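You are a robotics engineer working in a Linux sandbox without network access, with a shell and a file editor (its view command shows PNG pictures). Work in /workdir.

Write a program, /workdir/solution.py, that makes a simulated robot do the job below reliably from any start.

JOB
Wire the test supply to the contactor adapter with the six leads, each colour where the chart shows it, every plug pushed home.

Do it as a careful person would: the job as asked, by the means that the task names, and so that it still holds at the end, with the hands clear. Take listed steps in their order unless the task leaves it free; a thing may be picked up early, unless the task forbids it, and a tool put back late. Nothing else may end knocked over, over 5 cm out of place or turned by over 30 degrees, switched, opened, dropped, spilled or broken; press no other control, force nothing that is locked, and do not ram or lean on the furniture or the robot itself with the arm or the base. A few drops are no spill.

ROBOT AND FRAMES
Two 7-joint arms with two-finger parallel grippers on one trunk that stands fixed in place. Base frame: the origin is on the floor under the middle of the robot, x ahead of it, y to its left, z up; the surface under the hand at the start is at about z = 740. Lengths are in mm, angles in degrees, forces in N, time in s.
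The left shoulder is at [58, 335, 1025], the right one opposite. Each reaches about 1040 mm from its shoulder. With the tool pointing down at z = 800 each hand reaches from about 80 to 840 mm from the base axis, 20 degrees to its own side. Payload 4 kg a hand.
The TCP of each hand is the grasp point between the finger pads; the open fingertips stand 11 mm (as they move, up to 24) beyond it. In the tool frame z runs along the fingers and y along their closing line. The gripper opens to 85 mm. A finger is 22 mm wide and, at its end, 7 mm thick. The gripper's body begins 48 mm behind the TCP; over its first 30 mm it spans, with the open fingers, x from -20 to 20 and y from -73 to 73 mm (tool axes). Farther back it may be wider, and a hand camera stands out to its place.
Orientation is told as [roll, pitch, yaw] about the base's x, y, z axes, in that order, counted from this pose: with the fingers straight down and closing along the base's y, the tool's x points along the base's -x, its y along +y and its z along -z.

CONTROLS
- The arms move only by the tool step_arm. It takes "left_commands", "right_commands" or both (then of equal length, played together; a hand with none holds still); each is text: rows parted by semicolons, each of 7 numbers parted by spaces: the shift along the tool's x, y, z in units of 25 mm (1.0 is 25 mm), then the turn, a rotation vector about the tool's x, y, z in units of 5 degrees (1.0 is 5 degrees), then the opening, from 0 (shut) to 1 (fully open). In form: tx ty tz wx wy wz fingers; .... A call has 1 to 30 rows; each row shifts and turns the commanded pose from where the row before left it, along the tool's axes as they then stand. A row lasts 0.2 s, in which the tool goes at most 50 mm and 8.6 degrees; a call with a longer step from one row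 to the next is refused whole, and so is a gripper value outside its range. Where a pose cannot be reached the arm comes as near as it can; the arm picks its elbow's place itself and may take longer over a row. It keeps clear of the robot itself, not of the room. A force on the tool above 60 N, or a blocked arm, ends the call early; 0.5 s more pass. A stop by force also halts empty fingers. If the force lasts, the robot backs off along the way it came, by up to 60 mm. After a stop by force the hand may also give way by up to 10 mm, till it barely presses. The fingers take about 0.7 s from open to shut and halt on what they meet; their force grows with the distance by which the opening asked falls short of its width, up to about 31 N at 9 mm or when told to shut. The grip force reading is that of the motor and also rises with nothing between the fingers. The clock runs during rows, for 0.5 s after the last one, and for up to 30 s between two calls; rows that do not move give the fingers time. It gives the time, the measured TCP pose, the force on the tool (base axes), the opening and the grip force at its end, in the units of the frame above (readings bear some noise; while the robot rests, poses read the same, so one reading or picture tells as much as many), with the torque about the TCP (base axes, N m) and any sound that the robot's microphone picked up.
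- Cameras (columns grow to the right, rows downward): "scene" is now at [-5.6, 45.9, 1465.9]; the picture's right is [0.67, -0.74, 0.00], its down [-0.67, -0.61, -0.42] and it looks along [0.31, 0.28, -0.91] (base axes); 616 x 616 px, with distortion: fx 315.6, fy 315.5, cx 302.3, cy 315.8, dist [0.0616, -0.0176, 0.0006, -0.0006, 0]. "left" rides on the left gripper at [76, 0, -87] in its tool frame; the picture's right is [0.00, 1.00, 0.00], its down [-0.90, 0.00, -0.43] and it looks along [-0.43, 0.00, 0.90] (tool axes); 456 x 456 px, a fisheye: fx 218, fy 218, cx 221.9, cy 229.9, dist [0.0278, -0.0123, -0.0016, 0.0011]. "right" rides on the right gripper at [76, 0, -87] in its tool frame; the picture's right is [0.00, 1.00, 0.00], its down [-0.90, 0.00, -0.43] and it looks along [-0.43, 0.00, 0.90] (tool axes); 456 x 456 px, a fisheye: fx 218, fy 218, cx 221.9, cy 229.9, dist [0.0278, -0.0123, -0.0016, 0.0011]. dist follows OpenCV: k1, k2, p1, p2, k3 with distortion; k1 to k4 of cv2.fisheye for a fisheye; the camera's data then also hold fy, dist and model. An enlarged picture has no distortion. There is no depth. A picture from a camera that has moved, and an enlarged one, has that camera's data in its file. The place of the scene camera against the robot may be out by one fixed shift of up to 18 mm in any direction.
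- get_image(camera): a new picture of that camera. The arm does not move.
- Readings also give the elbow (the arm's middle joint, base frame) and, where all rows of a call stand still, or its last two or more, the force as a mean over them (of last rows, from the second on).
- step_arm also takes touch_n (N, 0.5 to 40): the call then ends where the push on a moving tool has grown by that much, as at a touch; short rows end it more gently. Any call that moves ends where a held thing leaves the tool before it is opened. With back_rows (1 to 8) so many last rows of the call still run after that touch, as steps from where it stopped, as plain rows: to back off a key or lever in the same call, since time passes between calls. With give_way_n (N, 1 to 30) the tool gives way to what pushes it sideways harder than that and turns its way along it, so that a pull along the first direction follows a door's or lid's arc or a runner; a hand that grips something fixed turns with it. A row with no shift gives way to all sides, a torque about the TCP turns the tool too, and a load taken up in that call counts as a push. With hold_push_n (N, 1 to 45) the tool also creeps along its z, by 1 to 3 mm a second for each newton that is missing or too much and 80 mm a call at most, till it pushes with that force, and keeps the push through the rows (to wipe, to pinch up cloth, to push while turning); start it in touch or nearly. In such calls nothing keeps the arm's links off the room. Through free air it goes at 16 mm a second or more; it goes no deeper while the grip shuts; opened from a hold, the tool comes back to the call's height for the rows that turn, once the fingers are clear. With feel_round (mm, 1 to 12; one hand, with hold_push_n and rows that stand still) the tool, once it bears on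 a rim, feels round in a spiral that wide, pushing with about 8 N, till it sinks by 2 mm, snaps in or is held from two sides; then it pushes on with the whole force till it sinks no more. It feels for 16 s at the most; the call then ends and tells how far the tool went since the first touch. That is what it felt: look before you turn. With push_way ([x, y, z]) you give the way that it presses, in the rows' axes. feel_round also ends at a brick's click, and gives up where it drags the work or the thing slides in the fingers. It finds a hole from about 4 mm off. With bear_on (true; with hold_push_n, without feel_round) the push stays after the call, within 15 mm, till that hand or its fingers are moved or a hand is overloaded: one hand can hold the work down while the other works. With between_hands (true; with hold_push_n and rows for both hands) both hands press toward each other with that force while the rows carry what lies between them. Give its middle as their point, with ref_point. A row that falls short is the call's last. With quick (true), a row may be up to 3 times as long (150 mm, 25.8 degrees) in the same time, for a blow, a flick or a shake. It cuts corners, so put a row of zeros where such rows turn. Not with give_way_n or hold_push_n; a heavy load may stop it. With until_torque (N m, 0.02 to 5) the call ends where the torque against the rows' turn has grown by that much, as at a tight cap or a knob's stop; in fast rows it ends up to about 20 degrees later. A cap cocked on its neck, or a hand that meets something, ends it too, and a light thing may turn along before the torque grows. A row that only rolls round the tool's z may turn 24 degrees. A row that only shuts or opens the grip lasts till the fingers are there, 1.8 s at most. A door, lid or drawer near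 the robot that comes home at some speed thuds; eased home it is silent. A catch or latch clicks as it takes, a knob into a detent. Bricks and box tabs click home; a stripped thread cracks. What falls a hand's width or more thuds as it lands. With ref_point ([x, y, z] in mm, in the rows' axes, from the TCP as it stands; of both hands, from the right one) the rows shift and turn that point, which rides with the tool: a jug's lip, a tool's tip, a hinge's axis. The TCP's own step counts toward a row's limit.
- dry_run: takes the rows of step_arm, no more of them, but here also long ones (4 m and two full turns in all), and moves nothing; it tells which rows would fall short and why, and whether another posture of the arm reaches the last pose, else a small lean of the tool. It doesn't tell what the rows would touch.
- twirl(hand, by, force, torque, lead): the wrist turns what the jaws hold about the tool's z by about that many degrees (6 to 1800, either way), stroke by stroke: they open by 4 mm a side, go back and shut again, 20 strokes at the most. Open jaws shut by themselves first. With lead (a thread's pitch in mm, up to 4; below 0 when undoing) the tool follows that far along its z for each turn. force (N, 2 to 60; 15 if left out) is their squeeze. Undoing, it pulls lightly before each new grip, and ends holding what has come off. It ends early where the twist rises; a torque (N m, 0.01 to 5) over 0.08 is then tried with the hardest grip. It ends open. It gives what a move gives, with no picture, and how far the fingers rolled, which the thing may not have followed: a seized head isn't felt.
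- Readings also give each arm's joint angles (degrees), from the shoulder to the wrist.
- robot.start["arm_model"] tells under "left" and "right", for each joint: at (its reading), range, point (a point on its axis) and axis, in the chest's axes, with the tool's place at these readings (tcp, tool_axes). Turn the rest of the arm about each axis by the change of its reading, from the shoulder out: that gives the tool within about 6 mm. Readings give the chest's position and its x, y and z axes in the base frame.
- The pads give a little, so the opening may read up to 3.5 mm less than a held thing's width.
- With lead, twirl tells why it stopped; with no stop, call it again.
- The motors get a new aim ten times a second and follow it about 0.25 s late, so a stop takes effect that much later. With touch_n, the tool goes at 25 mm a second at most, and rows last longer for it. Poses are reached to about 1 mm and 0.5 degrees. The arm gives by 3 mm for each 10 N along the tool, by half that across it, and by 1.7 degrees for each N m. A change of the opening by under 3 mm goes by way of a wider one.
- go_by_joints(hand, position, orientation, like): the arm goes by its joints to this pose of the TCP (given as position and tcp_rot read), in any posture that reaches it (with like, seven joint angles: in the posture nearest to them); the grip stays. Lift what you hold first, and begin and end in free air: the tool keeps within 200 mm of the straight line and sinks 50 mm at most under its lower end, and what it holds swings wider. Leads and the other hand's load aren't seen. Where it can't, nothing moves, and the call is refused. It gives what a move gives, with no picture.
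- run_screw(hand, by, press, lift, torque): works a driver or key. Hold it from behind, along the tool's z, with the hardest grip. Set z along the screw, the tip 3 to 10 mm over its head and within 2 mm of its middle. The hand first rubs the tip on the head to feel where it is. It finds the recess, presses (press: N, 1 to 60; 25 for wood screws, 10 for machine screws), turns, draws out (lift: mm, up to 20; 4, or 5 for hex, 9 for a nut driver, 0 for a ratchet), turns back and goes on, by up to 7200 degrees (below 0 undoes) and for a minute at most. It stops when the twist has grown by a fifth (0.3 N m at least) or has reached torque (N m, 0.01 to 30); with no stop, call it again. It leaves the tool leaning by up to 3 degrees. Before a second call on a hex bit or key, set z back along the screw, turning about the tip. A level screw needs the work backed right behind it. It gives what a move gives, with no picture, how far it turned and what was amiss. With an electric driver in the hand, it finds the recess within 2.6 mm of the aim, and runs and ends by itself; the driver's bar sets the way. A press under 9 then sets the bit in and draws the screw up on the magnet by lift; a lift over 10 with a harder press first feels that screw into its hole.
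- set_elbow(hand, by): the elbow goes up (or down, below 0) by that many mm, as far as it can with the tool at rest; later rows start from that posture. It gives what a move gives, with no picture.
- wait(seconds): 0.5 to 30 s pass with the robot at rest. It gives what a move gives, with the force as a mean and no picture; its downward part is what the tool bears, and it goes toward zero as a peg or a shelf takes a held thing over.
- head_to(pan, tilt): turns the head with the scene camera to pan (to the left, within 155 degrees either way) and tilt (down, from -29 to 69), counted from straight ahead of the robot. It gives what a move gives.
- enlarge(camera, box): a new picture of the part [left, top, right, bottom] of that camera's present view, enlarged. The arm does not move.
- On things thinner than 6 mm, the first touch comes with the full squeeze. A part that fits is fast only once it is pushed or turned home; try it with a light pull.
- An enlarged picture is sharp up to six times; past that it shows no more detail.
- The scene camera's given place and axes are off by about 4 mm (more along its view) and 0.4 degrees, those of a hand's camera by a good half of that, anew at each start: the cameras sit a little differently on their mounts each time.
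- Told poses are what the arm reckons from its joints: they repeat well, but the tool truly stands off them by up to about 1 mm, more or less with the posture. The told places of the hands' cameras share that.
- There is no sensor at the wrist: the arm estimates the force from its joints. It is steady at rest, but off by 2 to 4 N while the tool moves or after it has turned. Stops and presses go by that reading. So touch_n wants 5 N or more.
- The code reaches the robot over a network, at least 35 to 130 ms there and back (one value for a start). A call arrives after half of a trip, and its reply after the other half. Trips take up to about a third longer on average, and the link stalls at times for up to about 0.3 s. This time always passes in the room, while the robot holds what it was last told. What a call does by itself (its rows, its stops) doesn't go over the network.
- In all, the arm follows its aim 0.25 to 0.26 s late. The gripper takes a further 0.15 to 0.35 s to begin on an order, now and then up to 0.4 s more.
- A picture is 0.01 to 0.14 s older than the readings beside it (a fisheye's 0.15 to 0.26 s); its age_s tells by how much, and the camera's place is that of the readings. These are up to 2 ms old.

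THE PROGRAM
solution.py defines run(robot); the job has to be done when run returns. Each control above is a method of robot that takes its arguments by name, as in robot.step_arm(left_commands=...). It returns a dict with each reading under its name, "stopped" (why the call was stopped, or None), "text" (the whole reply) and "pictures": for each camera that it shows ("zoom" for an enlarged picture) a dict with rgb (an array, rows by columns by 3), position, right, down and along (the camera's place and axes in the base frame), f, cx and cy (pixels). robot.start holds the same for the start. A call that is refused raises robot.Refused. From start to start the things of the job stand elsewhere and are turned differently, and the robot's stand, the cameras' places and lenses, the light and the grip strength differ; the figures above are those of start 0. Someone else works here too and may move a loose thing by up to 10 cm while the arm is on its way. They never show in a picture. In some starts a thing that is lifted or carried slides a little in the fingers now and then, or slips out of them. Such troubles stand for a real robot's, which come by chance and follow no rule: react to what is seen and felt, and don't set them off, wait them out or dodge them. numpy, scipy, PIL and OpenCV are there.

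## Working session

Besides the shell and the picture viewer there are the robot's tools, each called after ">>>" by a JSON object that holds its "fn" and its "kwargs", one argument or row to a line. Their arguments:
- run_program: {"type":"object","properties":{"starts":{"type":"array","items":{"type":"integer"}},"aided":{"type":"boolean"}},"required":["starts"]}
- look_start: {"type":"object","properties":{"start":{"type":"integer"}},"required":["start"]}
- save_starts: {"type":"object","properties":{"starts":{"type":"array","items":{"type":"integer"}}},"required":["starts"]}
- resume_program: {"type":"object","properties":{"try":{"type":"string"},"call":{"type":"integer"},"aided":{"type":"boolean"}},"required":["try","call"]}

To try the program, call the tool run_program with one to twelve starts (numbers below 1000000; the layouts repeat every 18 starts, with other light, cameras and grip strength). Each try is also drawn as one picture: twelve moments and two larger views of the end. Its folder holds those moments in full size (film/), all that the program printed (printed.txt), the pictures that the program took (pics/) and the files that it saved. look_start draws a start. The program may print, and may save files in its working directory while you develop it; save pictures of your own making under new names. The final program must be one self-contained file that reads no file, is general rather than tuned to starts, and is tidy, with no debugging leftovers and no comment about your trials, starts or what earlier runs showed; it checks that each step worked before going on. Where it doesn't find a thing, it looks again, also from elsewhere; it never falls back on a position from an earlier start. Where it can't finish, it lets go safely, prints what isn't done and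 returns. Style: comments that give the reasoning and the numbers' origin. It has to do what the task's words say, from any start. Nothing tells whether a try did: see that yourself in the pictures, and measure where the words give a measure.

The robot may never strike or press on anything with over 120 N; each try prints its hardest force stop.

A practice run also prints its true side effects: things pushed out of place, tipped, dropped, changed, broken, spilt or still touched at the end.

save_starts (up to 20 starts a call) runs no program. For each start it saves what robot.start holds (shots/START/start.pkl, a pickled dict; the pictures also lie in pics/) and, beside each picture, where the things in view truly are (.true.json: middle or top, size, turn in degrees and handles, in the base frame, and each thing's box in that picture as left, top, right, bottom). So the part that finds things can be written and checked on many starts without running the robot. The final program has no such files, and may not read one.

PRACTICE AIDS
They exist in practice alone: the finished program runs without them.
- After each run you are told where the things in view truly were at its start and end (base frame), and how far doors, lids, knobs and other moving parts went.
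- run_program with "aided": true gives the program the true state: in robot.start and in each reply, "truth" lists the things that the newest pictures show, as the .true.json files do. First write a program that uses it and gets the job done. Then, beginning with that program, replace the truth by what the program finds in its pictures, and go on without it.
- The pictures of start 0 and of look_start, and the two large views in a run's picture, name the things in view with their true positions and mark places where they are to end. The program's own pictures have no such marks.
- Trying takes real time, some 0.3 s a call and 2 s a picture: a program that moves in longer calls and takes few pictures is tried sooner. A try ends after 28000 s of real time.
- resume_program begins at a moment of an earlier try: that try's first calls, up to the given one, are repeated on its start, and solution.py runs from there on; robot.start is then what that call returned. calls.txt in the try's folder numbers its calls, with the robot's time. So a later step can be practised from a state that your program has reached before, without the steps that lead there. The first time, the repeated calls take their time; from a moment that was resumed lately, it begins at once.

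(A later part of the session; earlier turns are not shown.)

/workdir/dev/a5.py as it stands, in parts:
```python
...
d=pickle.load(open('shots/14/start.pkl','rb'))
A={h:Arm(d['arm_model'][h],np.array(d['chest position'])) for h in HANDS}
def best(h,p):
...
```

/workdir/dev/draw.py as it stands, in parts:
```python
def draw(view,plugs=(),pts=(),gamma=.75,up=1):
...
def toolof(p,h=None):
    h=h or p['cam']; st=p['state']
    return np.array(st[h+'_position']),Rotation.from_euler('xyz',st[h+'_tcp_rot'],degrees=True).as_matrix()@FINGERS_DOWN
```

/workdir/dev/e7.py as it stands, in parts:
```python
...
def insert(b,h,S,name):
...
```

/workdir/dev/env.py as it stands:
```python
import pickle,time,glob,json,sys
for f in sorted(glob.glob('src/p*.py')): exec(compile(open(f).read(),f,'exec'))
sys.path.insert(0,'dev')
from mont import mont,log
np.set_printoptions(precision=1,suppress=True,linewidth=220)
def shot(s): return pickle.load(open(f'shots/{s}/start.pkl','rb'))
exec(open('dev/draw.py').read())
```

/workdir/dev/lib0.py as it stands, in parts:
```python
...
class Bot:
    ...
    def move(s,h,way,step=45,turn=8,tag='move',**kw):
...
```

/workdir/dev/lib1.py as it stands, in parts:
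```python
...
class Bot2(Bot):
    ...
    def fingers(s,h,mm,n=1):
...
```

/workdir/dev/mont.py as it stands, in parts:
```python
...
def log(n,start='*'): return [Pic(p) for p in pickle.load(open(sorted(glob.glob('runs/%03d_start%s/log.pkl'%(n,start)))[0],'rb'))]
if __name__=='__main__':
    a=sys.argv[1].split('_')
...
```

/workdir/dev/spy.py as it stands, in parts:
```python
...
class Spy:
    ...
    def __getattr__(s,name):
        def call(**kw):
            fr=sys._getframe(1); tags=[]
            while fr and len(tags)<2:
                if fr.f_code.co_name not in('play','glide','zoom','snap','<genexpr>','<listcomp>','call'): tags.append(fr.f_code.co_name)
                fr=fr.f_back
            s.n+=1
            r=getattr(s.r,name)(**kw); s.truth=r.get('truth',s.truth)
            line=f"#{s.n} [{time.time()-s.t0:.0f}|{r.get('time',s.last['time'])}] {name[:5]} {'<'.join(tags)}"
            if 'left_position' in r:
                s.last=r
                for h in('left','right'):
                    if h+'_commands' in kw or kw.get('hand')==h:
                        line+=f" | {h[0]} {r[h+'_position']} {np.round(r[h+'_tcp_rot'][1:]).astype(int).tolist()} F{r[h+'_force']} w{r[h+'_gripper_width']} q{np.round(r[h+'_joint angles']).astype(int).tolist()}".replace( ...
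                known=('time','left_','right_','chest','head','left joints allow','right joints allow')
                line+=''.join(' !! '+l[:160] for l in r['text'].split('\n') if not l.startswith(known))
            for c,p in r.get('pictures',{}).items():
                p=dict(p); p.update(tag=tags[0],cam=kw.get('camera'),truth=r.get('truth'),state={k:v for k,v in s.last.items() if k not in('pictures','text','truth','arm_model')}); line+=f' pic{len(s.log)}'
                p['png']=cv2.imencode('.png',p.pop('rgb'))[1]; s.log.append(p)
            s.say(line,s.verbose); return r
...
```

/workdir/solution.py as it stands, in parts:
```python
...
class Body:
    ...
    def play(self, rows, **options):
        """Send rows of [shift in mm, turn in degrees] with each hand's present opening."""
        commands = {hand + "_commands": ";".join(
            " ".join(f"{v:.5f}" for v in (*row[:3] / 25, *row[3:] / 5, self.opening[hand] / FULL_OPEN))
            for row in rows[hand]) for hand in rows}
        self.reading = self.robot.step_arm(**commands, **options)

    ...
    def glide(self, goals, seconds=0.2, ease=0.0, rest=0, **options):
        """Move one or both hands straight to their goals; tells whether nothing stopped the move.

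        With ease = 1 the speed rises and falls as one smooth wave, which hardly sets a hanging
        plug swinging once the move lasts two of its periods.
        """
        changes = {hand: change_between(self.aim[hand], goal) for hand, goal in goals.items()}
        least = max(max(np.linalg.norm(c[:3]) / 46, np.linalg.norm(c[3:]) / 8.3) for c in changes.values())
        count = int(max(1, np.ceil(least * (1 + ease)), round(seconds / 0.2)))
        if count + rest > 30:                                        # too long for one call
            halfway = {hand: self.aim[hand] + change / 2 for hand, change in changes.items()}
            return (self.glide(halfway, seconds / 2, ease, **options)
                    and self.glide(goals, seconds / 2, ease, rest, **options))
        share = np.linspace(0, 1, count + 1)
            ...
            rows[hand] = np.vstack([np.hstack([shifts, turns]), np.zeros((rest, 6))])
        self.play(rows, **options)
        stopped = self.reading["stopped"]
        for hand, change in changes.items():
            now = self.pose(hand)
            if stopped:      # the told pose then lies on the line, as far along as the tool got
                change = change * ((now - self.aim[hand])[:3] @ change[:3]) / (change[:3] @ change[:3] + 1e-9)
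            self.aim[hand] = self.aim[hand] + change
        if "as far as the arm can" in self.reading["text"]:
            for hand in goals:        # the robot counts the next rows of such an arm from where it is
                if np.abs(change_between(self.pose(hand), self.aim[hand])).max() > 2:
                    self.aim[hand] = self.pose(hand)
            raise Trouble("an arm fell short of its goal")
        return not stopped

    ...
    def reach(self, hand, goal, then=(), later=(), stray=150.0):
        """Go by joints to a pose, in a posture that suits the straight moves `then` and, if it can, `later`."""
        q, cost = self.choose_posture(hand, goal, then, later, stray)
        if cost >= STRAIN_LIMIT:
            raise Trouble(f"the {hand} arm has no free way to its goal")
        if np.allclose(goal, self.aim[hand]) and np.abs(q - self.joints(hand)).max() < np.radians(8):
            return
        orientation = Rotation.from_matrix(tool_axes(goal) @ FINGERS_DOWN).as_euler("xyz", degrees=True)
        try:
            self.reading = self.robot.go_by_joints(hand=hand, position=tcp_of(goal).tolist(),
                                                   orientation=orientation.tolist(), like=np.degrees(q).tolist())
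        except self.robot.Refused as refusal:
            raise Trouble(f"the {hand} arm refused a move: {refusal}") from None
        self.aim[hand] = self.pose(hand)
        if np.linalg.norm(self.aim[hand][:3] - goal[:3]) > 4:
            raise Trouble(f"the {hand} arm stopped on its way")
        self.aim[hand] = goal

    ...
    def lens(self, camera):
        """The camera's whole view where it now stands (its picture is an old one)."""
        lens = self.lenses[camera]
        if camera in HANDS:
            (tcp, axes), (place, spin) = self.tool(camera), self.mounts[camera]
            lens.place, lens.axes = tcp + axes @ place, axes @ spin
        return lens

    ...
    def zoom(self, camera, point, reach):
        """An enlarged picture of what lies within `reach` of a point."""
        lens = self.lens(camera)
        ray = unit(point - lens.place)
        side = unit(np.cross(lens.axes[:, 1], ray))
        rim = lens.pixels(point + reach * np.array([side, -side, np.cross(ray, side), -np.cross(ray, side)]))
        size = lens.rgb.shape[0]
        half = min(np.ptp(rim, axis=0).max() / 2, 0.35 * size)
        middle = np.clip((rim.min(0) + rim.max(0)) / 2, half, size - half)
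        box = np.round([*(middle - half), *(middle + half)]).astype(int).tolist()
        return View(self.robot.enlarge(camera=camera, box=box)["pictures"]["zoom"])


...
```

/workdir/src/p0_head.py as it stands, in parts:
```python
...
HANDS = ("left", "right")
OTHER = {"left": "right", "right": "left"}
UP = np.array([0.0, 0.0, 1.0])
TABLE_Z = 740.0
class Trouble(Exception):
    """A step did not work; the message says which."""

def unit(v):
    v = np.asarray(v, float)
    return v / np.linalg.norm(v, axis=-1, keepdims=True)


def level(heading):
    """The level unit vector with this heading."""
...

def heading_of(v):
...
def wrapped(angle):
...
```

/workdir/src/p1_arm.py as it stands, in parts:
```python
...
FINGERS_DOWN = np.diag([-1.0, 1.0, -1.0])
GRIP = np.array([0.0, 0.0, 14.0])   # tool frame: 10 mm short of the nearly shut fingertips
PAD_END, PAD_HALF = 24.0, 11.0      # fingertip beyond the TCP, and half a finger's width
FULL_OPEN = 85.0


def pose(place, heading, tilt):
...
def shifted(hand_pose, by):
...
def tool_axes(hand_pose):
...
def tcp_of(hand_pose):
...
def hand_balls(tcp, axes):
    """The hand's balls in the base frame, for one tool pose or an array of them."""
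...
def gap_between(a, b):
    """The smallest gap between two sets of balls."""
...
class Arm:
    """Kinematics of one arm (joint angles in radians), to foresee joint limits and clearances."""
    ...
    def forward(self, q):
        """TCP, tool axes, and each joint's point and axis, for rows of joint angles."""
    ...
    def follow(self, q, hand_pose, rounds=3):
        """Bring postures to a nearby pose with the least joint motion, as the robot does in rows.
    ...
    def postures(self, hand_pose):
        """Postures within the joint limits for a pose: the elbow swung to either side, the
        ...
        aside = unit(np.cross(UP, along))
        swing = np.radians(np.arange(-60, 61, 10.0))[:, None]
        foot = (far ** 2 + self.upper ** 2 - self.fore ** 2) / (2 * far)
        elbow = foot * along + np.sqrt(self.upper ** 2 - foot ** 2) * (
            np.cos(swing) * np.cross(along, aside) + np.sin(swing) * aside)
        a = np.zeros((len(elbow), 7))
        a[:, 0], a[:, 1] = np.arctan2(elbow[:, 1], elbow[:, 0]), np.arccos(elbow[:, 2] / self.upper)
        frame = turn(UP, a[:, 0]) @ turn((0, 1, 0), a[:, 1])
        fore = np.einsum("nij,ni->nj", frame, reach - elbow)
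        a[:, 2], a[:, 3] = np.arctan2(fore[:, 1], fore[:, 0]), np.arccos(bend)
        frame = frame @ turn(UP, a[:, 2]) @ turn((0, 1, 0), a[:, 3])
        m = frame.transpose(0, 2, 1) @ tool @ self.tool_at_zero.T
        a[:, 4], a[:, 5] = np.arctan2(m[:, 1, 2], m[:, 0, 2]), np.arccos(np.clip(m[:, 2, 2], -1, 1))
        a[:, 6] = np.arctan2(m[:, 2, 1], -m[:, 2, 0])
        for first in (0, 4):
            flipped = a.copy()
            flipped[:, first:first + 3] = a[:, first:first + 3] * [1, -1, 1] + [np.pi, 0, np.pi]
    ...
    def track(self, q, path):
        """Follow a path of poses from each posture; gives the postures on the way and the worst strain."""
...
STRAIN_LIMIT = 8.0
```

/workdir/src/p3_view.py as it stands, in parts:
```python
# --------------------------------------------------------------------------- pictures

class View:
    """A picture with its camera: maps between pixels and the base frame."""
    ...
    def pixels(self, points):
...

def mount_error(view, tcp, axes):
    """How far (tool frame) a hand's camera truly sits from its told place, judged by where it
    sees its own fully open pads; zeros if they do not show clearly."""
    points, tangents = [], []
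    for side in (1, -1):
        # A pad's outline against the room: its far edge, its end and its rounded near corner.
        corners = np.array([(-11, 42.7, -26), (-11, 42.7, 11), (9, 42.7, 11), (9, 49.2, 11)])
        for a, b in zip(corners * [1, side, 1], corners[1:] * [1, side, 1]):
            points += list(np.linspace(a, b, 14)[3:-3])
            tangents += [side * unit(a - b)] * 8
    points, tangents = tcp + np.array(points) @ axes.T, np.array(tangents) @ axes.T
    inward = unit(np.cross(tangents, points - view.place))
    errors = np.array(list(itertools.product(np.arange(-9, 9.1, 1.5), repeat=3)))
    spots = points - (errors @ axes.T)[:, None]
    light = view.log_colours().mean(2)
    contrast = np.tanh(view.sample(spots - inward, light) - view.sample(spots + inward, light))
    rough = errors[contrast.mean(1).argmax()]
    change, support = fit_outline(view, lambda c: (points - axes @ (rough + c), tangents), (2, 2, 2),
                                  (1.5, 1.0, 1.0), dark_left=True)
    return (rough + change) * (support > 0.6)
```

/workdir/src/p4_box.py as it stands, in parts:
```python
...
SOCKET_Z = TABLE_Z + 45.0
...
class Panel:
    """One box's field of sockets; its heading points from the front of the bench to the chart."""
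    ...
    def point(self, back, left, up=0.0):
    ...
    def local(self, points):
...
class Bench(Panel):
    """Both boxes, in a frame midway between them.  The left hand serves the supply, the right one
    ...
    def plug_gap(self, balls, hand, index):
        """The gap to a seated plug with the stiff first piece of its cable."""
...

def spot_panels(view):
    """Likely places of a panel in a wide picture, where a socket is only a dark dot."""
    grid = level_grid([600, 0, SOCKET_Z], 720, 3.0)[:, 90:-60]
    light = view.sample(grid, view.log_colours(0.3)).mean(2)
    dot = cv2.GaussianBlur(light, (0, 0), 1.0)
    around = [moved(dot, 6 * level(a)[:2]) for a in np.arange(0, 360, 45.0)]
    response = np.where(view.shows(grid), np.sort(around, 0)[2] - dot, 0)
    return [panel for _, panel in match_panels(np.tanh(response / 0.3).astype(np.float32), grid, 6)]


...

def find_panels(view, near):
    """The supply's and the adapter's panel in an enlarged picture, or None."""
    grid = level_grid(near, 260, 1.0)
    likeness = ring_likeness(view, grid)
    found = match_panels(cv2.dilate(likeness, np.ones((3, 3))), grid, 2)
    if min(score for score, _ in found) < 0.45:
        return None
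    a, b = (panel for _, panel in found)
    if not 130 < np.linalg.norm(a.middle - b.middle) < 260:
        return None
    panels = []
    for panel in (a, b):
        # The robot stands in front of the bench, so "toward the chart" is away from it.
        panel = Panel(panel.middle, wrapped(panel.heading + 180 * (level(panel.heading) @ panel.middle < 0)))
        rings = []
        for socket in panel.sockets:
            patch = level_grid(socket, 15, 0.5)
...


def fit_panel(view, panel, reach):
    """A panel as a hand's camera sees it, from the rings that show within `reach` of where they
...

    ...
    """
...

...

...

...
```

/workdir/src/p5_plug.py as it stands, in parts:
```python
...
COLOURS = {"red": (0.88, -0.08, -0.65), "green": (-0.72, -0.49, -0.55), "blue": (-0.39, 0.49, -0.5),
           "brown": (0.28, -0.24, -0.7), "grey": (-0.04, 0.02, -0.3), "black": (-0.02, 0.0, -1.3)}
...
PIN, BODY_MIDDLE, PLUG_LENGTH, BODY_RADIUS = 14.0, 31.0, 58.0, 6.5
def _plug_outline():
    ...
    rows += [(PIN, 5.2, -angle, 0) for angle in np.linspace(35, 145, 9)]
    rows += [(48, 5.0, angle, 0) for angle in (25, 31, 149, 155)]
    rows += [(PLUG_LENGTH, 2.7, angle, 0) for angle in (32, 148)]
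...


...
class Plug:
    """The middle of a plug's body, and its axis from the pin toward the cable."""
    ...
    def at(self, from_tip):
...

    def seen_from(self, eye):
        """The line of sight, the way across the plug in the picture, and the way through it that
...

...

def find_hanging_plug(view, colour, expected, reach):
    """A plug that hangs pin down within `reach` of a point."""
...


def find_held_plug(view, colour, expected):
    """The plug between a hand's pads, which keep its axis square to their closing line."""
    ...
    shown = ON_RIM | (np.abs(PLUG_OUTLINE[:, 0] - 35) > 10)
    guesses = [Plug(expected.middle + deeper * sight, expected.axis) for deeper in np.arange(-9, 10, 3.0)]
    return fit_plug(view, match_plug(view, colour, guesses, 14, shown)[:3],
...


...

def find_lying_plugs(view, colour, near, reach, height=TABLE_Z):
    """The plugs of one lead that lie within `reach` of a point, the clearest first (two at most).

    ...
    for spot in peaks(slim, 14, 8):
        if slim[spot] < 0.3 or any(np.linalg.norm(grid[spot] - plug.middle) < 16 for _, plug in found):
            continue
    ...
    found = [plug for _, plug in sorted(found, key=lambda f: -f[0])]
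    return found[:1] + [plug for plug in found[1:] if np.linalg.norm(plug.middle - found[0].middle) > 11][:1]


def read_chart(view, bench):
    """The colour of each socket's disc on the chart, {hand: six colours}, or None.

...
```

View /workdir/tmp/a.png

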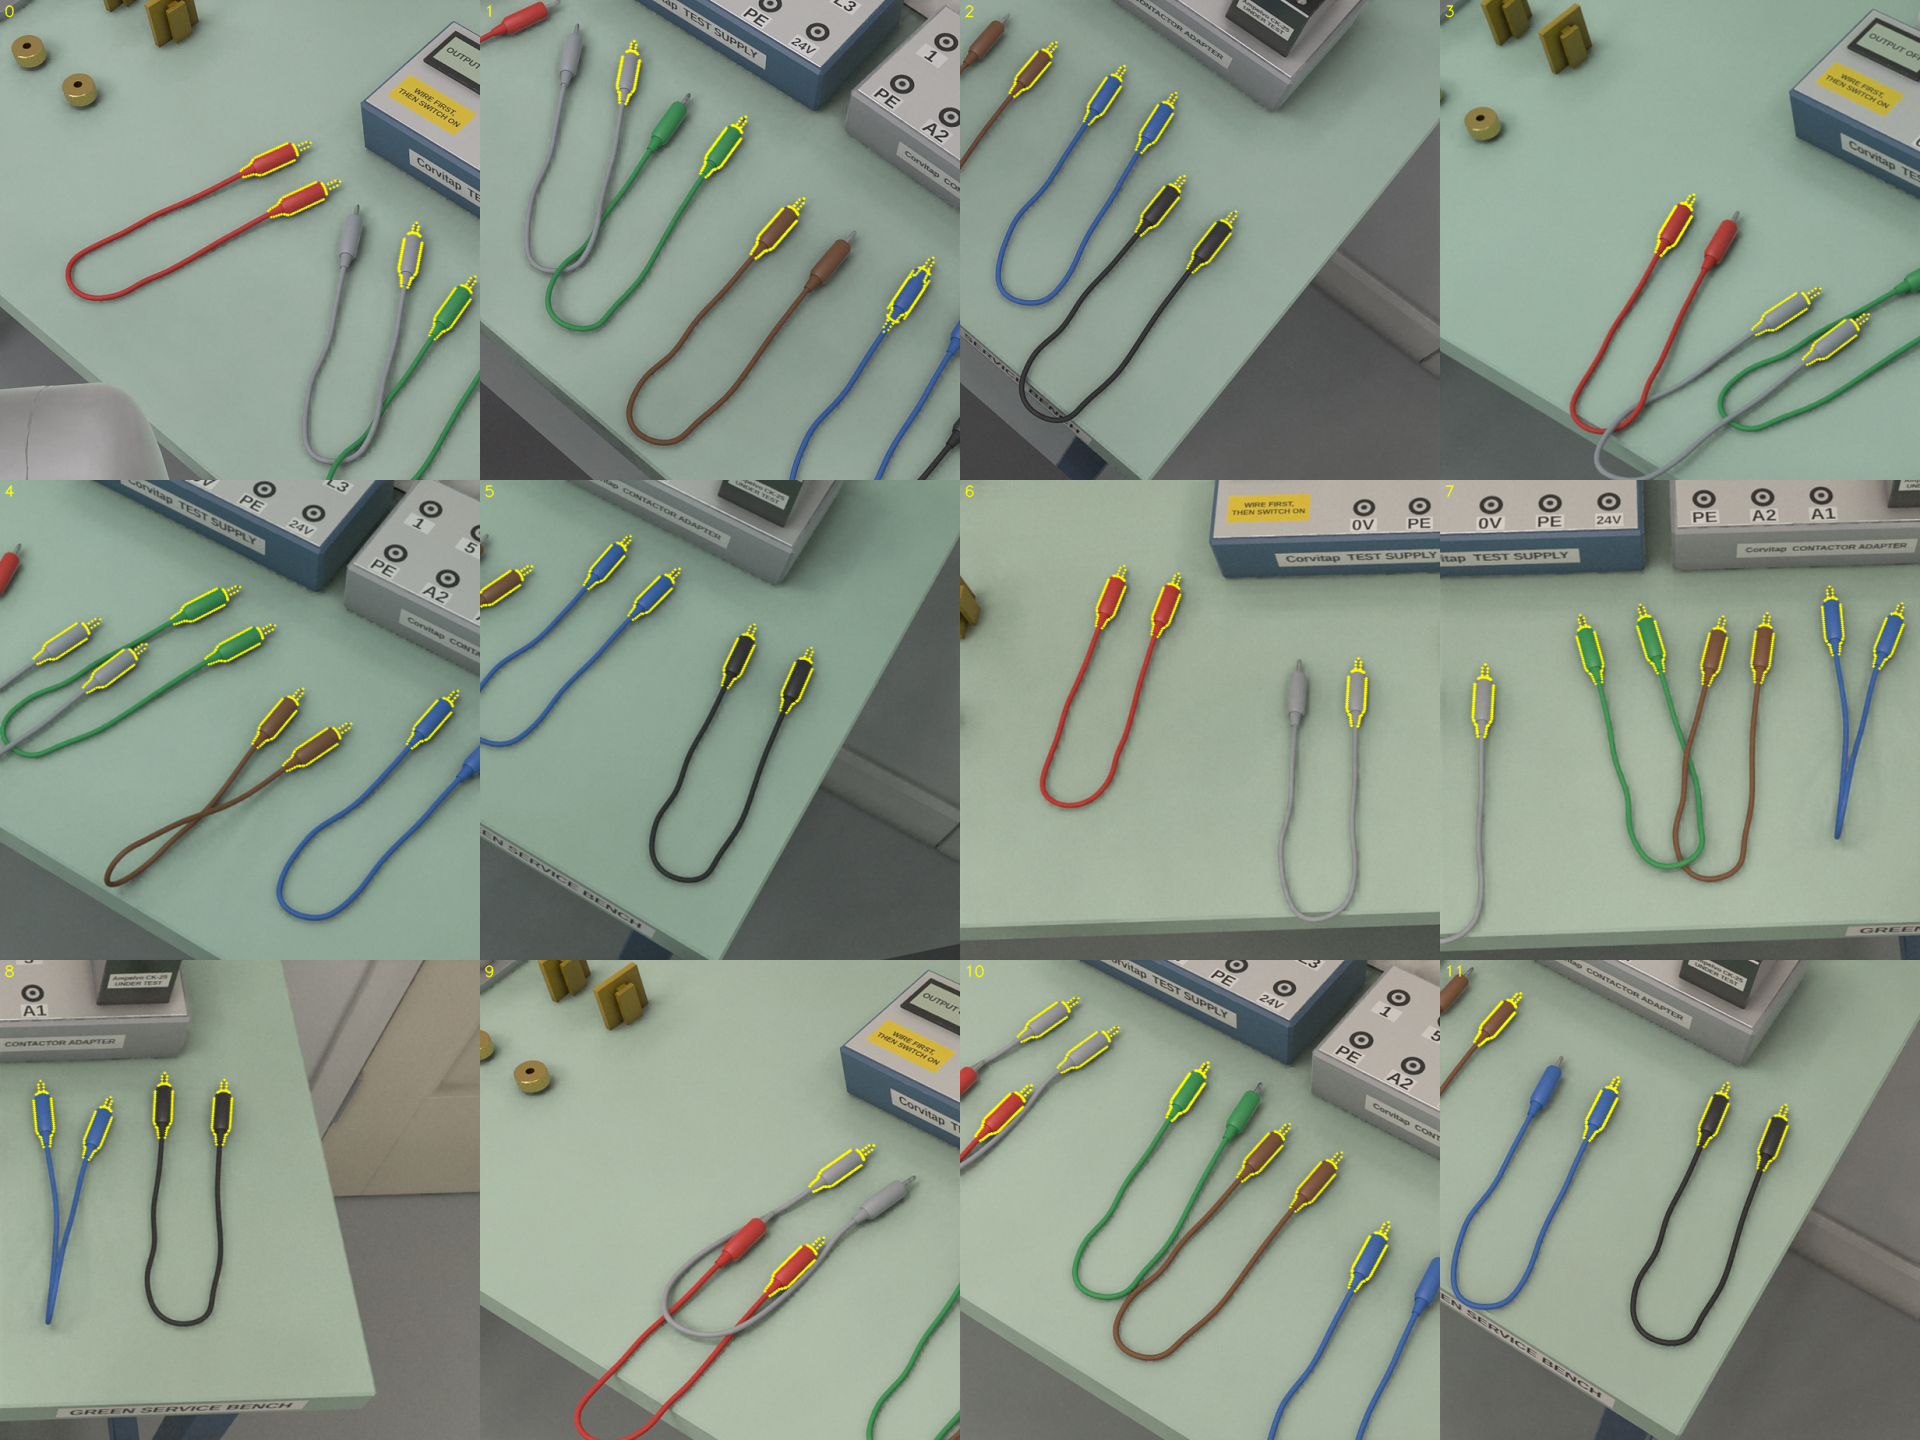

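```bash
cd /workdir && python3 - <<'EOF'
s=open('src/p5_plug.py').read()
s=s.replace("""    return found[:1] + [plug for plug in found[1:] if np.linalg.norm(plug.middle - found[0].middle) > 11][:1]""",
"""    return found[:1] + [plug for plug in found[1:] if not found[0].covers(plug.middle)][:1]""")
s=s.replace("any(np.linalg.norm(grid[spot] - plug.middle) < 16 for _, plug in found)","any(merit > 0.6 and plug.covers(grid[spot]) for merit, plug in found)")
s=s.replace('''    def seen_from(self, eye):''','''    def covers(self, point):
        return np.linalg.norm(self.at(np.arange(PIN, PLUG_LENGTH)) - point, axis=1).min() < 10

    def seen_from(self, eye):''')
s=s.replace("""    rows += [(48, 5.0, angle, 0)""","""    rows += [(0, 0.9, -angle, 0) for angle in (75, 90, 105)]
    rows += [(48, 5.0, angle, 0)""")
open('src/p5_plug.py','w').write(s)
EOF
cat > dev/a8.py <<'EOF'
exec(open('dev/env.py').read())
np.set_printoptions(precision=2)
ims=[]
off={'right':np.array([.8,-.85,4.3]),'left':np.array([-1.7,1.5,-2.1])}
for n,idx,true in ((9,(1,4),(0,-4)),(13,(6,7,8),(0,0,0)),(14,(5,6),(7,7)),(15,(5,),(-1,))):
    L=log(n)
    for i,tl in zip(idx,true):
        p=L[i]; v=View(p); tcp,ax=toolof(p); v.place=v.place-ax@off[p['cam']]
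        t=min([t for t in p['truth'] if t['name']=='brown plug'],key=lambda t:np.linalg.norm(np.array(t['centre'])-tcp)); c=np.array(t['centre'])
        fwd=unit(np.cross(ax[:,1],UP))
        R=[]
        for l0 in (-.15,0,.15):
            pl,sc=find_held_plug(v,'brown',Plug(tcp+ax@GRIP-8*UP,UP+l0*fwd)); R.append(f'{np.degrees(pl.axis@fwd):5.1f} {sc:.2f} {(pl.at(29)-c)@fwd:4.1f}')
            if l0==0: ims.append(draw(v,[pl],up=3)[400:,450:920])
        print(n,i,tl,R)
cv2.imwrite('tmp/a.png',np.hstack(ims[2:6]))
EOF
python3 dev/a8.py
```

```text
9 1 0 [' -2.2 0.56  0.2', ' -2.1 0.57  0.2', ' -2.1 0.57  0.3']
9 4 -4 [' -4.0 0.53 -0.0', ' -3.5 0.55 -0.0', ' -2.8 0.55  0.0']
13 6 0 [' -2.6 0.52 -0.2', ' -2.5 0.52 -0.2', '  0.6 0.52 -0.1']
13 7 0 [' -2.1 0.54  0.2', ' -2.0 0.55  0.2', ' -1.9 0.55  0.3']
13 8 0 [' -1.9 0.57  0.4', '  1.8 0.57  0.4', '  1.8 0.59  0.4']
14 5 7 ['  4.6 0.54  0.3', '  4.7 0.54  0.3', '  4.8 0.55  0.4']
14 6 7 ['  3.9 0.55 -0.1', '  7.6 0.58 -0.5', '  7.7 0.59 -0.5']
15 5 -1 [' -5.0 0.27 14.2', '  7.2 0.31 14.0', ' 15.1 0.30 11.2']
```

View /workdir/tmp/a.png

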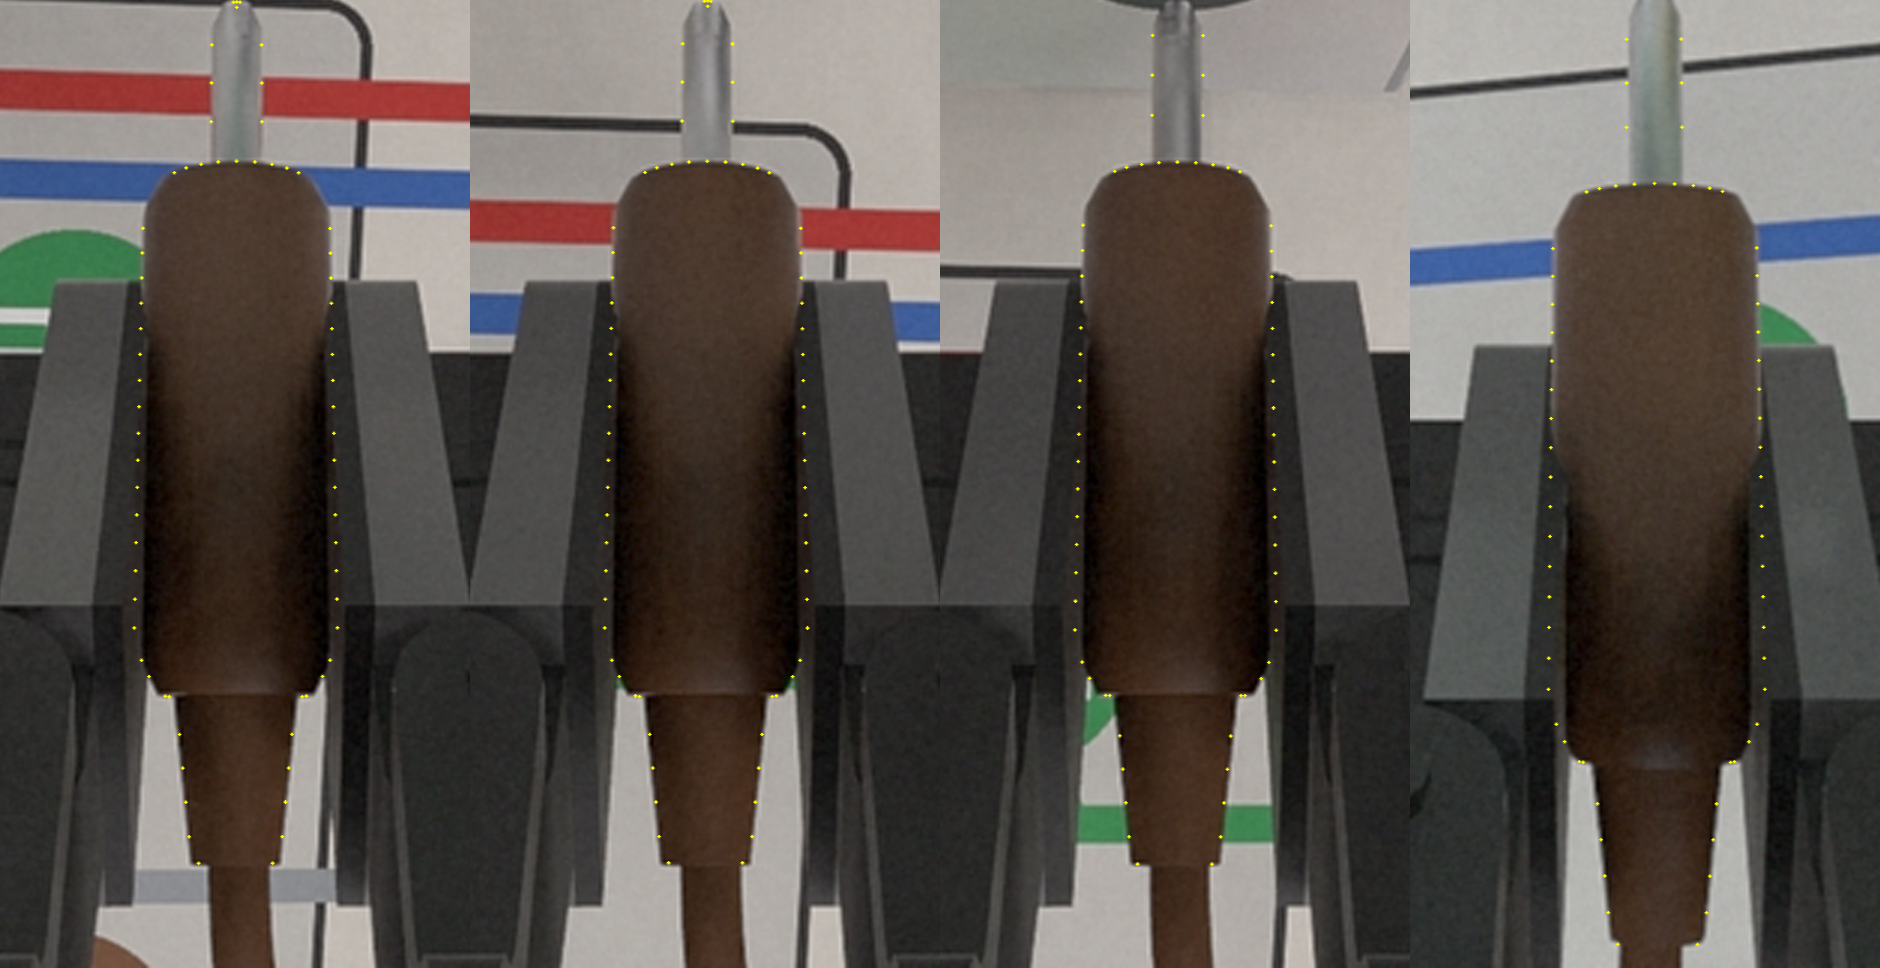

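```bash
cd /workdir && sed -i 's/for deeper in np.arange(-9, 10, 3.0)\]/for deeper in np.arange(-18, 16, 3.0)]/; s/rows += \[(0, 0.9, -angle, 0)/rows += [(-0.3, 0.9, -angle, 0)/' src/p5_plug.py && cat > src/p2_body.py <<'EOF'
# --------------------------------------------------------------------------- moving and looking

def change_between(a, b):
    change = b - a
    change[..., 3] = wrapped(change[..., 3])
    return change


def path_through(poses):
    """Straight moves through poses (of one hand or both), in steps of at most 30 mm and 6 degrees."""
    path = [poses[0]]
    for goal in poses[1:]:
        change = change_between(path[-1], goal)
        count = int(np.ceil(max(np.linalg.norm(change[..., :3], axis=-1).max() / 30,
                                np.linalg.norm(change[..., 3:], axis=-1).max() / 6, 1)))
        path += list(np.linspace(path[-1], path[-1] + change, count + 1)[1:])
    return np.array(path)


def crowding(gaps, wanted):
    """The cost of a move that comes nearer to something than wanted, and than its ends are."""
    return max(0, min(wanted, gaps[0], max(gaps[-1], wanted / 3)) - gaps.min()) / 2


class Body:
    """The robot: keeps its last readings, the pose that each hand was told to take, and what it holds."""

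    def __init__(self, robot):
        self.robot, self.reading = robot, robot.start
        chest = np.array(robot.start["chest position"])
        self.arms = {hand: Arm(robot.start["arm_model"][hand], chest) for hand in HANDS}
        self.opening = {hand: min(FULL_OPEN, self.width(hand)) for hand in HANDS}
        self.holds = {}          # hand: how it holds a plug
        self.sounds = []
        self.room_gap = lambda balls: (balls[..., 2] - balls[..., 3] - TABLE_Z).min(-1)
        self.aim, self.told, self.lenses, self.mounts, self.mount_errors = {}, {}, {}, {}, {}
        for camera in ("scene", *HANDS):
            picture = robot.start["pictures"].get(camera) or robot.get_image(camera=camera)["pictures"][camera]
            self.lenses[camera] = View(picture)
        for hand in HANDS:
            self.count_from_here(hand)
            lens, (tcp, axes) = self.lenses[hand], self.tool(hand)
            self.mounts[hand] = ((lens.place - tcp) @ axes, axes.T @ lens.axes)
            self.mount_errors[hand] = mount_error(lens, tcp, axes)

    # Readings

    def tool(self, hand):
        spin = Rotation.from_euler("xyz", self.reading[hand + "_tcp_rot"], degrees=True)
        return np.array(self.reading[hand + "_position"]), spin.as_matrix() @ FINGERS_DOWN

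    def pose(self, hand):
        tcp, axes = self.tool(hand)
        heading = heading_of(axes[:, 1]) - 90
        return pose(tcp + axes @ GRIP, heading, np.degrees(np.arctan2(axes[:, 2] @ level(heading), -axes[2, 2])))

    def joints(self, hand):
        return np.radians([self.reading[hand + "_joint angles"]])

    def width(self, hand):
        return self.reading[hand + "_gripper_width"]

    def has_plug(self, hand):
        """A plug's body is 13 mm thick and may read 3.5 mm less; sleeve and cable are under 8 mm."""
        return 9 < self.width(hand) < 15.5

    def note(self, reading):
        self.reading = reading
        self.sounds += [line for line in reading["text"].split("\n") if line.startswith("heard")]

    def count_from_here(self, hand):
        self.aim[hand], self.told[hand] = self.pose(hand), self.tool(hand)

    def check_holds(self):
        lost = [hand for hand in self.holds if not self.has_plug(hand)]
        for hand in lost:
            self.let_go(hand)
        if lost:
            raise Trouble(f"the plug slipped out of the {lost[0]} hand")

    # Moves

    def play(self, rows, **options):
        """Send rows of [shift in mm, turn in degrees] with each hand's present opening."""
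        commands = {hand + "_commands": ";".join(
            " ".join(f"{v:.5f}" for v in (*row[:3] / 25, *row[3:] / 5, self.opening[hand] / FULL_OPEN))
            for row in rows[hand]) for hand in rows}
        self.note(self.robot.step_arm(**commands, **options))

    def set_fingers(self, hand, opening):
        self.opening[hand] = opening
        self.play({hand: np.zeros((1, 6))})

    def grip(self, hand, how):
        self.set_fingers(hand, 0)
        if not self.has_plug(hand):
            width = self.width(hand)
            self.let_go(hand)
            raise Trouble(f"the {hand} hand shut to {width} mm instead of on a plug")
        self.holds[hand] = how

    def let_go(self, hand, opening=AJAR):
        self.holds.pop(hand, None)
        self.set_fingers(hand, opening)

    def pause(self, seconds):
        self.note(self.robot.wait(seconds=seconds))
        self.check_holds()

    def glide(self, goals, seconds=0.2, ease=0.0, rest=0, **options):
        """Move one or both hands straight to their goals; tells whether nothing stopped the move.

        With ease = 1 the speed rises and falls as one smooth wave, which hardly sets a hanging
        plug swinging once the move lasts two of its periods (1.1 s each).
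        """
        changes = {hand: change_between(self.aim[hand], goal) for hand, goal in goals.items()}
        # A row may go 50 mm and turn 8.6 degrees; the first also makes up for any error in the told pose.
        least = max(max(np.linalg.norm(c[:3]) / 45, np.linalg.norm(c[3:]) / 7.8) for c in changes.values())
        count = int(max(1, np.ceil(least * (1 + ease)), round(seconds / 0.2)))
        if count + rest > 30:                                        # too long for one call
            halfway = {hand: self.aim[hand] + change / 2 for hand, change in changes.items()}
            return (self.glide(halfway, seconds / 2, ease, **options)
                    and self.glide(goals, seconds / 2, ease, rest, **options))
        share = np.linspace(0, 1, count + 1)
        share -= ease * np.sin(2 * np.pi * share) / (2 * np.pi)
        rows = {}
        for hand, change in changes.items():
            way = self.aim[hand] + change * share[:, None]
            places, axes = tcp_of(way), tool_axes(way)
            places[0], axes[0] = self.told[hand]
            shifts = np.einsum("nij,ni->nj", axes[:-1], np.diff(places, axis=0))
            turns = Rotation.from_matrix(axes[:-1].transpose(0, 2, 1) @ axes[1:]).as_rotvec(degrees=True)
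            rows[hand] = np.vstack([np.hstack([shifts, turns]), np.zeros((rest, 6))])
            self.aim[hand], self.told[hand] = way[-1], (places[-1], axes[-1])
        self.play(rows, **options)
        stopped, short = self.reading["stopped"], "as far as the arm can" in self.reading["text"]
        if stopped or short:
            for hand in goals:
                self.count_from_here(hand)
        self.check_holds()
        if stopped and "touch_n" not in options:
            raise Trouble(f"a move was {stopped}")
        if short and not stopped and any(np.abs(change_between(self.aim[h], goals[h])).max() > 4 for h in goals):
            raise Trouble("an arm fell short of its goal")
        return not stopped

    def nudge(self, hand, by, seconds=0.2, **options):
        return self.glide({hand: shifted(self.aim[hand], by)}, seconds, **options)

    def cost_of(self, moves):
        """Rehearse straight moves, each {hand: goal}: the worst strain plus the cost of coming
        near the other arm or the room."""
        poses = [np.array([self.aim[hand] for hand in HANDS])]
        for goals in moves:
            poses.append(np.array([goals.get(hand, last) for hand, last in zip(HANDS, poses[-1])]))
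        paths, cost, balls = path_through(poses), 0.0, []
        for k, hand in enumerate(HANDS):
            arm, way = self.arms[hand], self.joints(hand)
            if any(hand in goals for goals in moves):
                trail, strain = arm.track(way, paths[:, k])
                way = trail[:, 0]
                cost = max(cost, strain[0] + self.cost_of_nearness(hand, way, arm.mast))
            balls.append(arm.balls(way))
        return cost + crowding(gap_between(*balls), 30)

    def cost_of_nearness(self, hand, way, others):
        balls = self.arms[hand].balls(way)
        room = self.room_gap(balls)
        return crowding(gap_between(balls, others), 40) + max(0, min(20, room[0], room[-1]) - room.min()) / 2

    def choose_posture(self, hand, goal, then, later, stray):
        """The best posture for a goal, its cost, and whether a straight move leads to it.

        It has to be easy for the straight moves `then`, should be so for those `later`, and must be
        reached without coming near anything or going more than `stray` off the straight line.
        """
        arm, now = self.arms[hand], self.joints(hand)
        q = arm.postures(goal)
        q = np.vstack([arm.track(now, path_through([self.aim[hand], goal]))[0][-1], q[arm.strain(q) < STRAIN_LIMIT]])
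        q, _ = arm.follow(q, goal, 6)
        trail, cost = arm.track(q, path_through([goal, *then]))
        tiebreak = 1.5 + 0.5 * np.abs(q - now).max(1)
        tiebreak[0] = 0
        if len(later):
            tiebreak += 0.3 * np.minimum(arm.track(trail[-1], path_through([[goal, *then][-1], *later]))[1], 12)
        cost[0] = max(cost[0], self.cost_of([{hand: goal}]))
        others = np.vstack([self.arms[OTHER[hand]].balls(self.joints(OTHER[hand]))[0], arm.mast])
        line = np.linspace(tcp_of(self.aim[hand]), tcp_of(goal), 20)

        def rank(i):
            return cost[i] + tiebreak[i] + 100 * (cost[i] >= STRAIN_LIMIT)

        best = 0
        for i in sorted(range(1, len(q)), key=rank):
            if rank(i) < rank(best):
                way = np.linspace(now[0], q[i], 20)
                cost[i] += (self.cost_of_nearness(hand, way, others)
                            + max(0, np.linalg.norm(arm.forward(way)[0] - line, axis=1).max() - stray) / 5)
                best = min(best, i, key=rank)
        return q[best], cost[best], best == 0

    def reach(self, hand, goal, then=(), later=(), stray=150.0):
        """Go to a pose, straight or by joints, in a posture that suits the moves to follow."""
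        q, cost, straight = self.choose_posture(hand, goal, then, later, stray)
        if cost >= STRAIN_LIMIT:
            raise NoWay(f"the {hand} arm has no free way to its goal")
        if straight:
            self.glide({hand: goal}, ease=0.3)
            return
        orientation = Rotation.from_matrix(tool_axes(goal) @ FINGERS_DOWN).as_euler("xyz", degrees=True)
        try:
            self.note(self.robot.go_by_joints(hand=hand, position=tcp_of(goal).tolist(),
                                              orientation=orientation.tolist(), like=np.degrees(q).tolist()))
        except self.robot.Refused as refusal:
            raise NoWay(f"the {hand} arm refused a move: {refusal}") from None
        self.count_from_here(hand)
        self.check_holds()
        if np.abs(change_between(self.aim[hand], goal)).max() > 4:
            raise Trouble(f"the {hand} arm stopped on its way")
        self.aim[hand], self.told[hand] = goal, (tcp_of(goal), tool_axes(goal))

    # Pictures

    def lens(self, camera):
        """The camera's whole view where it now stands (its picture is an old one)."""
        lens = self.lenses[camera]
        if camera in HANDS:
            (tcp, axes), (place, spin) = self.tool(camera), self.mounts[camera]
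            lens.place, lens.axes = tcp + axes @ place, axes @ spin
        return lens

    def look_toward(self, pan):
        """Turn the head and take a wide picture."""
        self.note(self.robot.head_to(pan=float(pan), tilt=58.0))
        self.lenses["scene"] = View(self.robot.get_image(camera="scene")["pictures"]["scene"])
        return self.lenses["scene"]

    def zoom(self, camera, point, reach):
        """An enlarged picture of what lies within `reach` of a point."""
        lens = self.lens(camera)
        ray = unit(point - lens.place)
        side = unit(np.cross(lens.axes[:, 1], ray))
        rim = lens.pixels(point + reach * np.array([side, -side, np.cross(ray, side), -np.cross(ray, side)]))
        size = lens.rgb.shape[0]
        half = np.clip(np.ptp(rim, axis=0).max() / 2, 0.08 * size, 0.35 * size)
        middle = np.clip((rim.min(0) + rim.max(0)) / 2, half, size - half)
        box = np.round([*(middle - half), *(middle + half)]).astype(int).tolist()
        view = View(self.robot.enlarge(camera=camera, box=box)["pictures"]["zoom"])
        if camera in HANDS:
            view.place += self.tool(camera)[1] @ self.mount_errors[camera]
        return view


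EOF
python3 - <<'EOF'
s=open('/workdir/src/p0_head.py').read()
s=s.replace('''def unit(v):''','''class NoWay(Trouble):
    """A move was not begun, since the arm has no free way to its goal."""


def unit(v):''')
s=s.replace('''UP = np.array''','''SIDE = {"left": 1, "right": -1}
UP = np.array''')
open('/workdir/src/p0_head.py','w').write(s)
s=open('/workdir/src/p1_arm.py').read()
s=s.replace("FULL_OPEN = 85.0\n","FULL_OPEN = 85.0\nAJAR = 23.0                         # 5 mm clear of a plug on each side, and still slim\n")
open('/workdir/src/p1_arm.py','w').write(s)
EOF
cat > src/p6_plan.py <<'EOF'
# --------------------------------------------------------------------------- where the hands work

FLAT, UPRIGHT = "flat", "upright"      # a plug as taken off the table, or ready for a socket
# An upright plug is held with the hand leaning by TILT, the least at which the cable passes the
# hand's back, and GRIP_AT from its tip, which leaves the pads 11 mm above the box when it is home.
TILT, GRIP_AT = 40.0, 40.0
# For each way of holding one plug: the hand's tilt that sends the cable out clear of it, and how
# far ahead of and below the hand the other plug's grip point then hangs.
HANGING = {FLAT: (30.0, 73.0, 305.0), UPRIGHT: (10.0, 70.0, 290.0)}


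def easiest(arm, hand_pose):
    """The strain of the easiest posture for a pose, and the arm's balls in it."""
    q = arm.postures(hand_pose)
    if not len(q):
        return np.inf, None
    strain = arm.strain(q)
    return strain.min(), arm.balls(q[[strain.argmin()]])[0]


class Station:
    """The place in front of the boxes where plugs are taken out of the air, with the hands' headings."""

    def __init__(self, place, headings):
        self.place, self.headings = place, headings

    def at(self, hand, back=0.0, up=0.0, tilt=TILT):
        return pose(self.place - back * level(self.headings[hand]) + up * UP, self.headings[hand], tilt)

    def watching(self, hand):
        return self.at(hand, 40, 35)

    def holding(self, hand, how):
        tilt, ahead, below = HANGING[how]
        return self.at(hand, ahead, below, tilt)

    def abreast(self, hand):
        """Where the hands pass each other; leaning so, the cable between them sags away from them."""
        aside = SIDE[hand] * level(np.mean(list(self.headings.values())) + 90)
        return shifted(self.at(hand, 55, 150, 22), 62 * aside)


def choose_station(arms, bench):
    """The station where both arms are at ease, high or low, and keep clear of each other."""
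    options = []
    for back, left in itertools.product((-110, -150), (-100, -50, 0, 50, 100)):
        place, stances = bench.point(back, left, 55), {}
        for hand in HANDS:
            stances[hand] = []
            for heading in bench.heading + np.arange(-75, 76, 15.0):
                station = Station(place, {hand: heading})
                strains, balls = zip(*(easiest(arms[hand], p) for p in (
                    station.watching(hand), station.holding(hand, FLAT), station.holding(hand, UPRIGHT))))
                if max(strains) < STRAIN_LIMIT:
                    stances[hand].append((max(strains) + ((heading - bench.heading) / 60) ** 2,
                                          heading, balls[0], np.vstack(balls[1:])))
        for a, b in itertools.product(*stances.values()):
            if 40 < b[1] - a[1] < 110:
                gap = min(gap_between(a[2], b[3]), gap_between(a[3], b[2]))
                options.append((a[0] + b[0] + max(0, 70 - gap) / 8 + (left / 120) ** 2 - back / 100,
                                Station(place, dict(zip(HANDS, (a[1], b[1]))))))
    if not options:
        raise Trouble("the arms cannot both reach the place in front of the boxes")
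    return min(options, key=lambda option: option[0])[1]


class Approaches:
    """What each heading of the hand costs at each socket, given the plugs that stand around it."""

    SWINGS = np.arange(-40, 41, 4.0)

    def __init__(self, arms, bench):
        self.strain, self.gap, self.gap_to = {}, {}, {}
        sockets = list(itertools.product(HANDS, range(6)))
        for hand, index in sockets:
            panel = bench.panels[hand]
            poses = np.array([pose(panel.sockets[index] + (GRIP_AT - PIN) * UP, panel.heading + swing, TILT)
                              for swing in self.SWINGS])
            balls = hand_balls(tcp_of(poses), tool_axes(poses))
            # Each hand best comes a little from its own side, away from the other.
            self.strain[hand, index] = (np.minimum([easiest(arms[hand], p)[0] for p in poses], 50)
                                        + ((self.SWINGS + 8 * SIDE[hand]) / 40) ** 2)
            self.gap[hand, index] = bench.gap(balls)
            self.gap_to[hand, index] = {other: bench.plug_gap(balls, *other) for other in sockets}

    def best(self, socket, filled):
        """The cost and the heading (from the panel's) of the best approach."""
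        gap = np.min([self.gap[socket]] + [self.gap_to[socket][other] for other in filled if other != socket], 0)
        cost = self.strain[socket] + (np.maximum(0, 10 - gap) / 4) ** 2
        return cost.min(), self.SWINGS[cost.argmin()]

    def order(self, wiring):
        """The order of the colours in which seated plugs are least in the way."""
        def cost(colours):
            sockets = [(hand, wiring[hand].index(colour)) for colour in colours for hand in HANDS]
            return sum(self.best(socket, sockets[:k])[0] for k, socket in enumerate(sockets))

        return min(itertools.permutations(COLOURS), key=cost)


def lying_grip(plug, room_gap):
    """The pose that takes a lying plug from above, with the camera over its pin so that the cable
    leaves by the hand's free side, and the gap that the hand then has to the things around."""
    heading, options = heading_of(plug.axis), []
    for tilt in (0, -12, -24, 15, -36, 30):
        # The pads' lowest corner passes the plug's axis by 4.5 mm, 2 mm clear of the table.
        lowest = (PAD_END - GRIP[2]) * np.cos(np.radians(tilt)) + PAD_HALF * abs(np.sin(np.radians(tilt)))
        grip = pose(plug.middle + (lowest - 4.5) * UP, heading, tilt)
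        balls = hand_balls(tcp_of(grip), tool_axes(grip))
        balls[:, 2] = np.maximum(balls[:, 2], plug.middle[2] + balls[:, 3] + 12)      # the surface below is no obstacle
        options.append((min(room_gap(balls), 16) - abs(tilt) / 6, grip))
    gap, grip = max(options, key=lambda option: option[0])
    return grip, gap


EOF
cat > src/p7_job.py <<'EOF'
# --------------------------------------------------------------------------- the job

BOX = {"left": "supply", "right": "adapter"}


class Job:
    def __init__(self, robot):
        self.body = Body(robot)
        self.bench = self.wiring = self.station = self.approaches = None
        self.rests = {}
        self.filled = set()      # (hand, index) of the sockets that hold a plug
        self.lying = {}          # colour: its plugs as last seen on the table
        self.in_hand = {}        # hand: its upright plug in the tool frame

    def socket_of(self, hand, colour):
        return hand, self.wiring[hand].index(colour)

    # Looking around

    def survey(self):
        """Find the boxes, read the chart and plan where the hands will work."""
        body = self.body
        view, first_pan = body.lenses["scene"], body.reading["head pan, tilt"][0]
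        for pan in (0, 40, -40, None):
            for guess in spot_panels(view)[:2]:
                self.choose_rests(guess.middle)
                self.rest(*HANDS)
                panels = find_panels(body.zoom("scene", guess.middle, 260), guess.middle)
                if panels:
                    self.bench = Bench(panels)
                    self.wiring = read_chart(body.zoom("scene", self.bench.point(160, 0, 100), 260), self.bench)
                if self.wiring:
                    self.plan()
                    return
            if pan is not None:
                view = body.look_toward(first_pan + pan)
        raise Trouble("the boxes or the chart were not found")

    def plan(self):
        self.body.room_gap = lambda balls: self.bench.gap(balls, self.filled)
        self.choose_rests(self.bench.middle)
        self.station = choose_station(self.body.arms, self.bench)
        self.approaches = Approaches(self.body.arms, self.bench)

    def choose_rests(self, work):
        """At rest a hand is beside the work and so high that it hides nothing from the scene camera."""
        for hand, side in SIDE.items():
            aside = np.clip(side * work[1] + 440, 330, 700)
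            self.rests[hand] = pose((420 - 0.35 * (aside - 330), side * aside, 1170), 0, 10)

    def find_lead(self, colour):
        """Look for a lead with the scene camera: where it was last seen, then all over the bench."""
        places = [self.bench.point(-190, left, -45) for left in (-10, -250, 230)]
        if self.lying.get(colour):
            places.insert(0, self.lying[colour][0].middle)
        searches = [(place, TABLE_Z) for place in places] + [(self.bench.middle, SOCKET_Z)]
        searches += [(self.bench.point(back, left, -45), TABLE_Z)
                     for back, left in ((-150, 110), (-150, -130), (-150, 450), (-30, 330), (-30, -300))]
        found = []
        for place, height in searches:
            view = self.body.zoom("scene", place, 170)
            plugs = find_lying_plugs(view, colour, place, 200, height)
            found += [plug for plug in plugs if not any(known.covers(plug.middle) for known in found)]
            if len(plugs) == 2 or len(found) >= 2:
                return plugs if len(plugs) == 2 else found[:2]
        if not found:
            self.body.look_toward(heading_of(self.bench.middle))
            raise Trouble(f"the {colour} lead was not found")
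        return found

    # Getting about

    def rest(self, *hands):
        """Take empty hands up and out of the way."""
        body = self.body
        for hand in sorted(hands, key=lambda h: -body.aim[h][2]):
            if np.abs(change_between(body.aim[hand], self.rests[hand])).max() < 4:
                continue
            for last in (False, False, True):
                if body.aim[hand][2] < 900:      # among plugs and cables: back out along the fingers
                    self.withdraw(hand, 70)
                try:
                    body.reach(hand, self.rests[hand])
                    break
                except NoWay:
                    if last:
                        raise
                    self.withdraw(hand, 80)

    def withdraw(self, hand, distance):
        """Move a hand back from where it is, by the way that is freest."""
        body = self.body
        back, out = -tool_axes(body.aim[hand])[:, 2], unit(self.rests[hand][:3] - body.aim[hand][:3])
        goals = [shifted(body.aim[hand], distance * unit(way)) for way in (back + UP, UP, out + UP, out, out * [1, 1, 0])]
        costs = [body.cost_of([{hand: goal}]) + k for k, goal in enumerate(goals)]
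        body.glide({hand: goals[np.argmin(costs)]})

    def travel(self, hand, goal, then=(), later=()):
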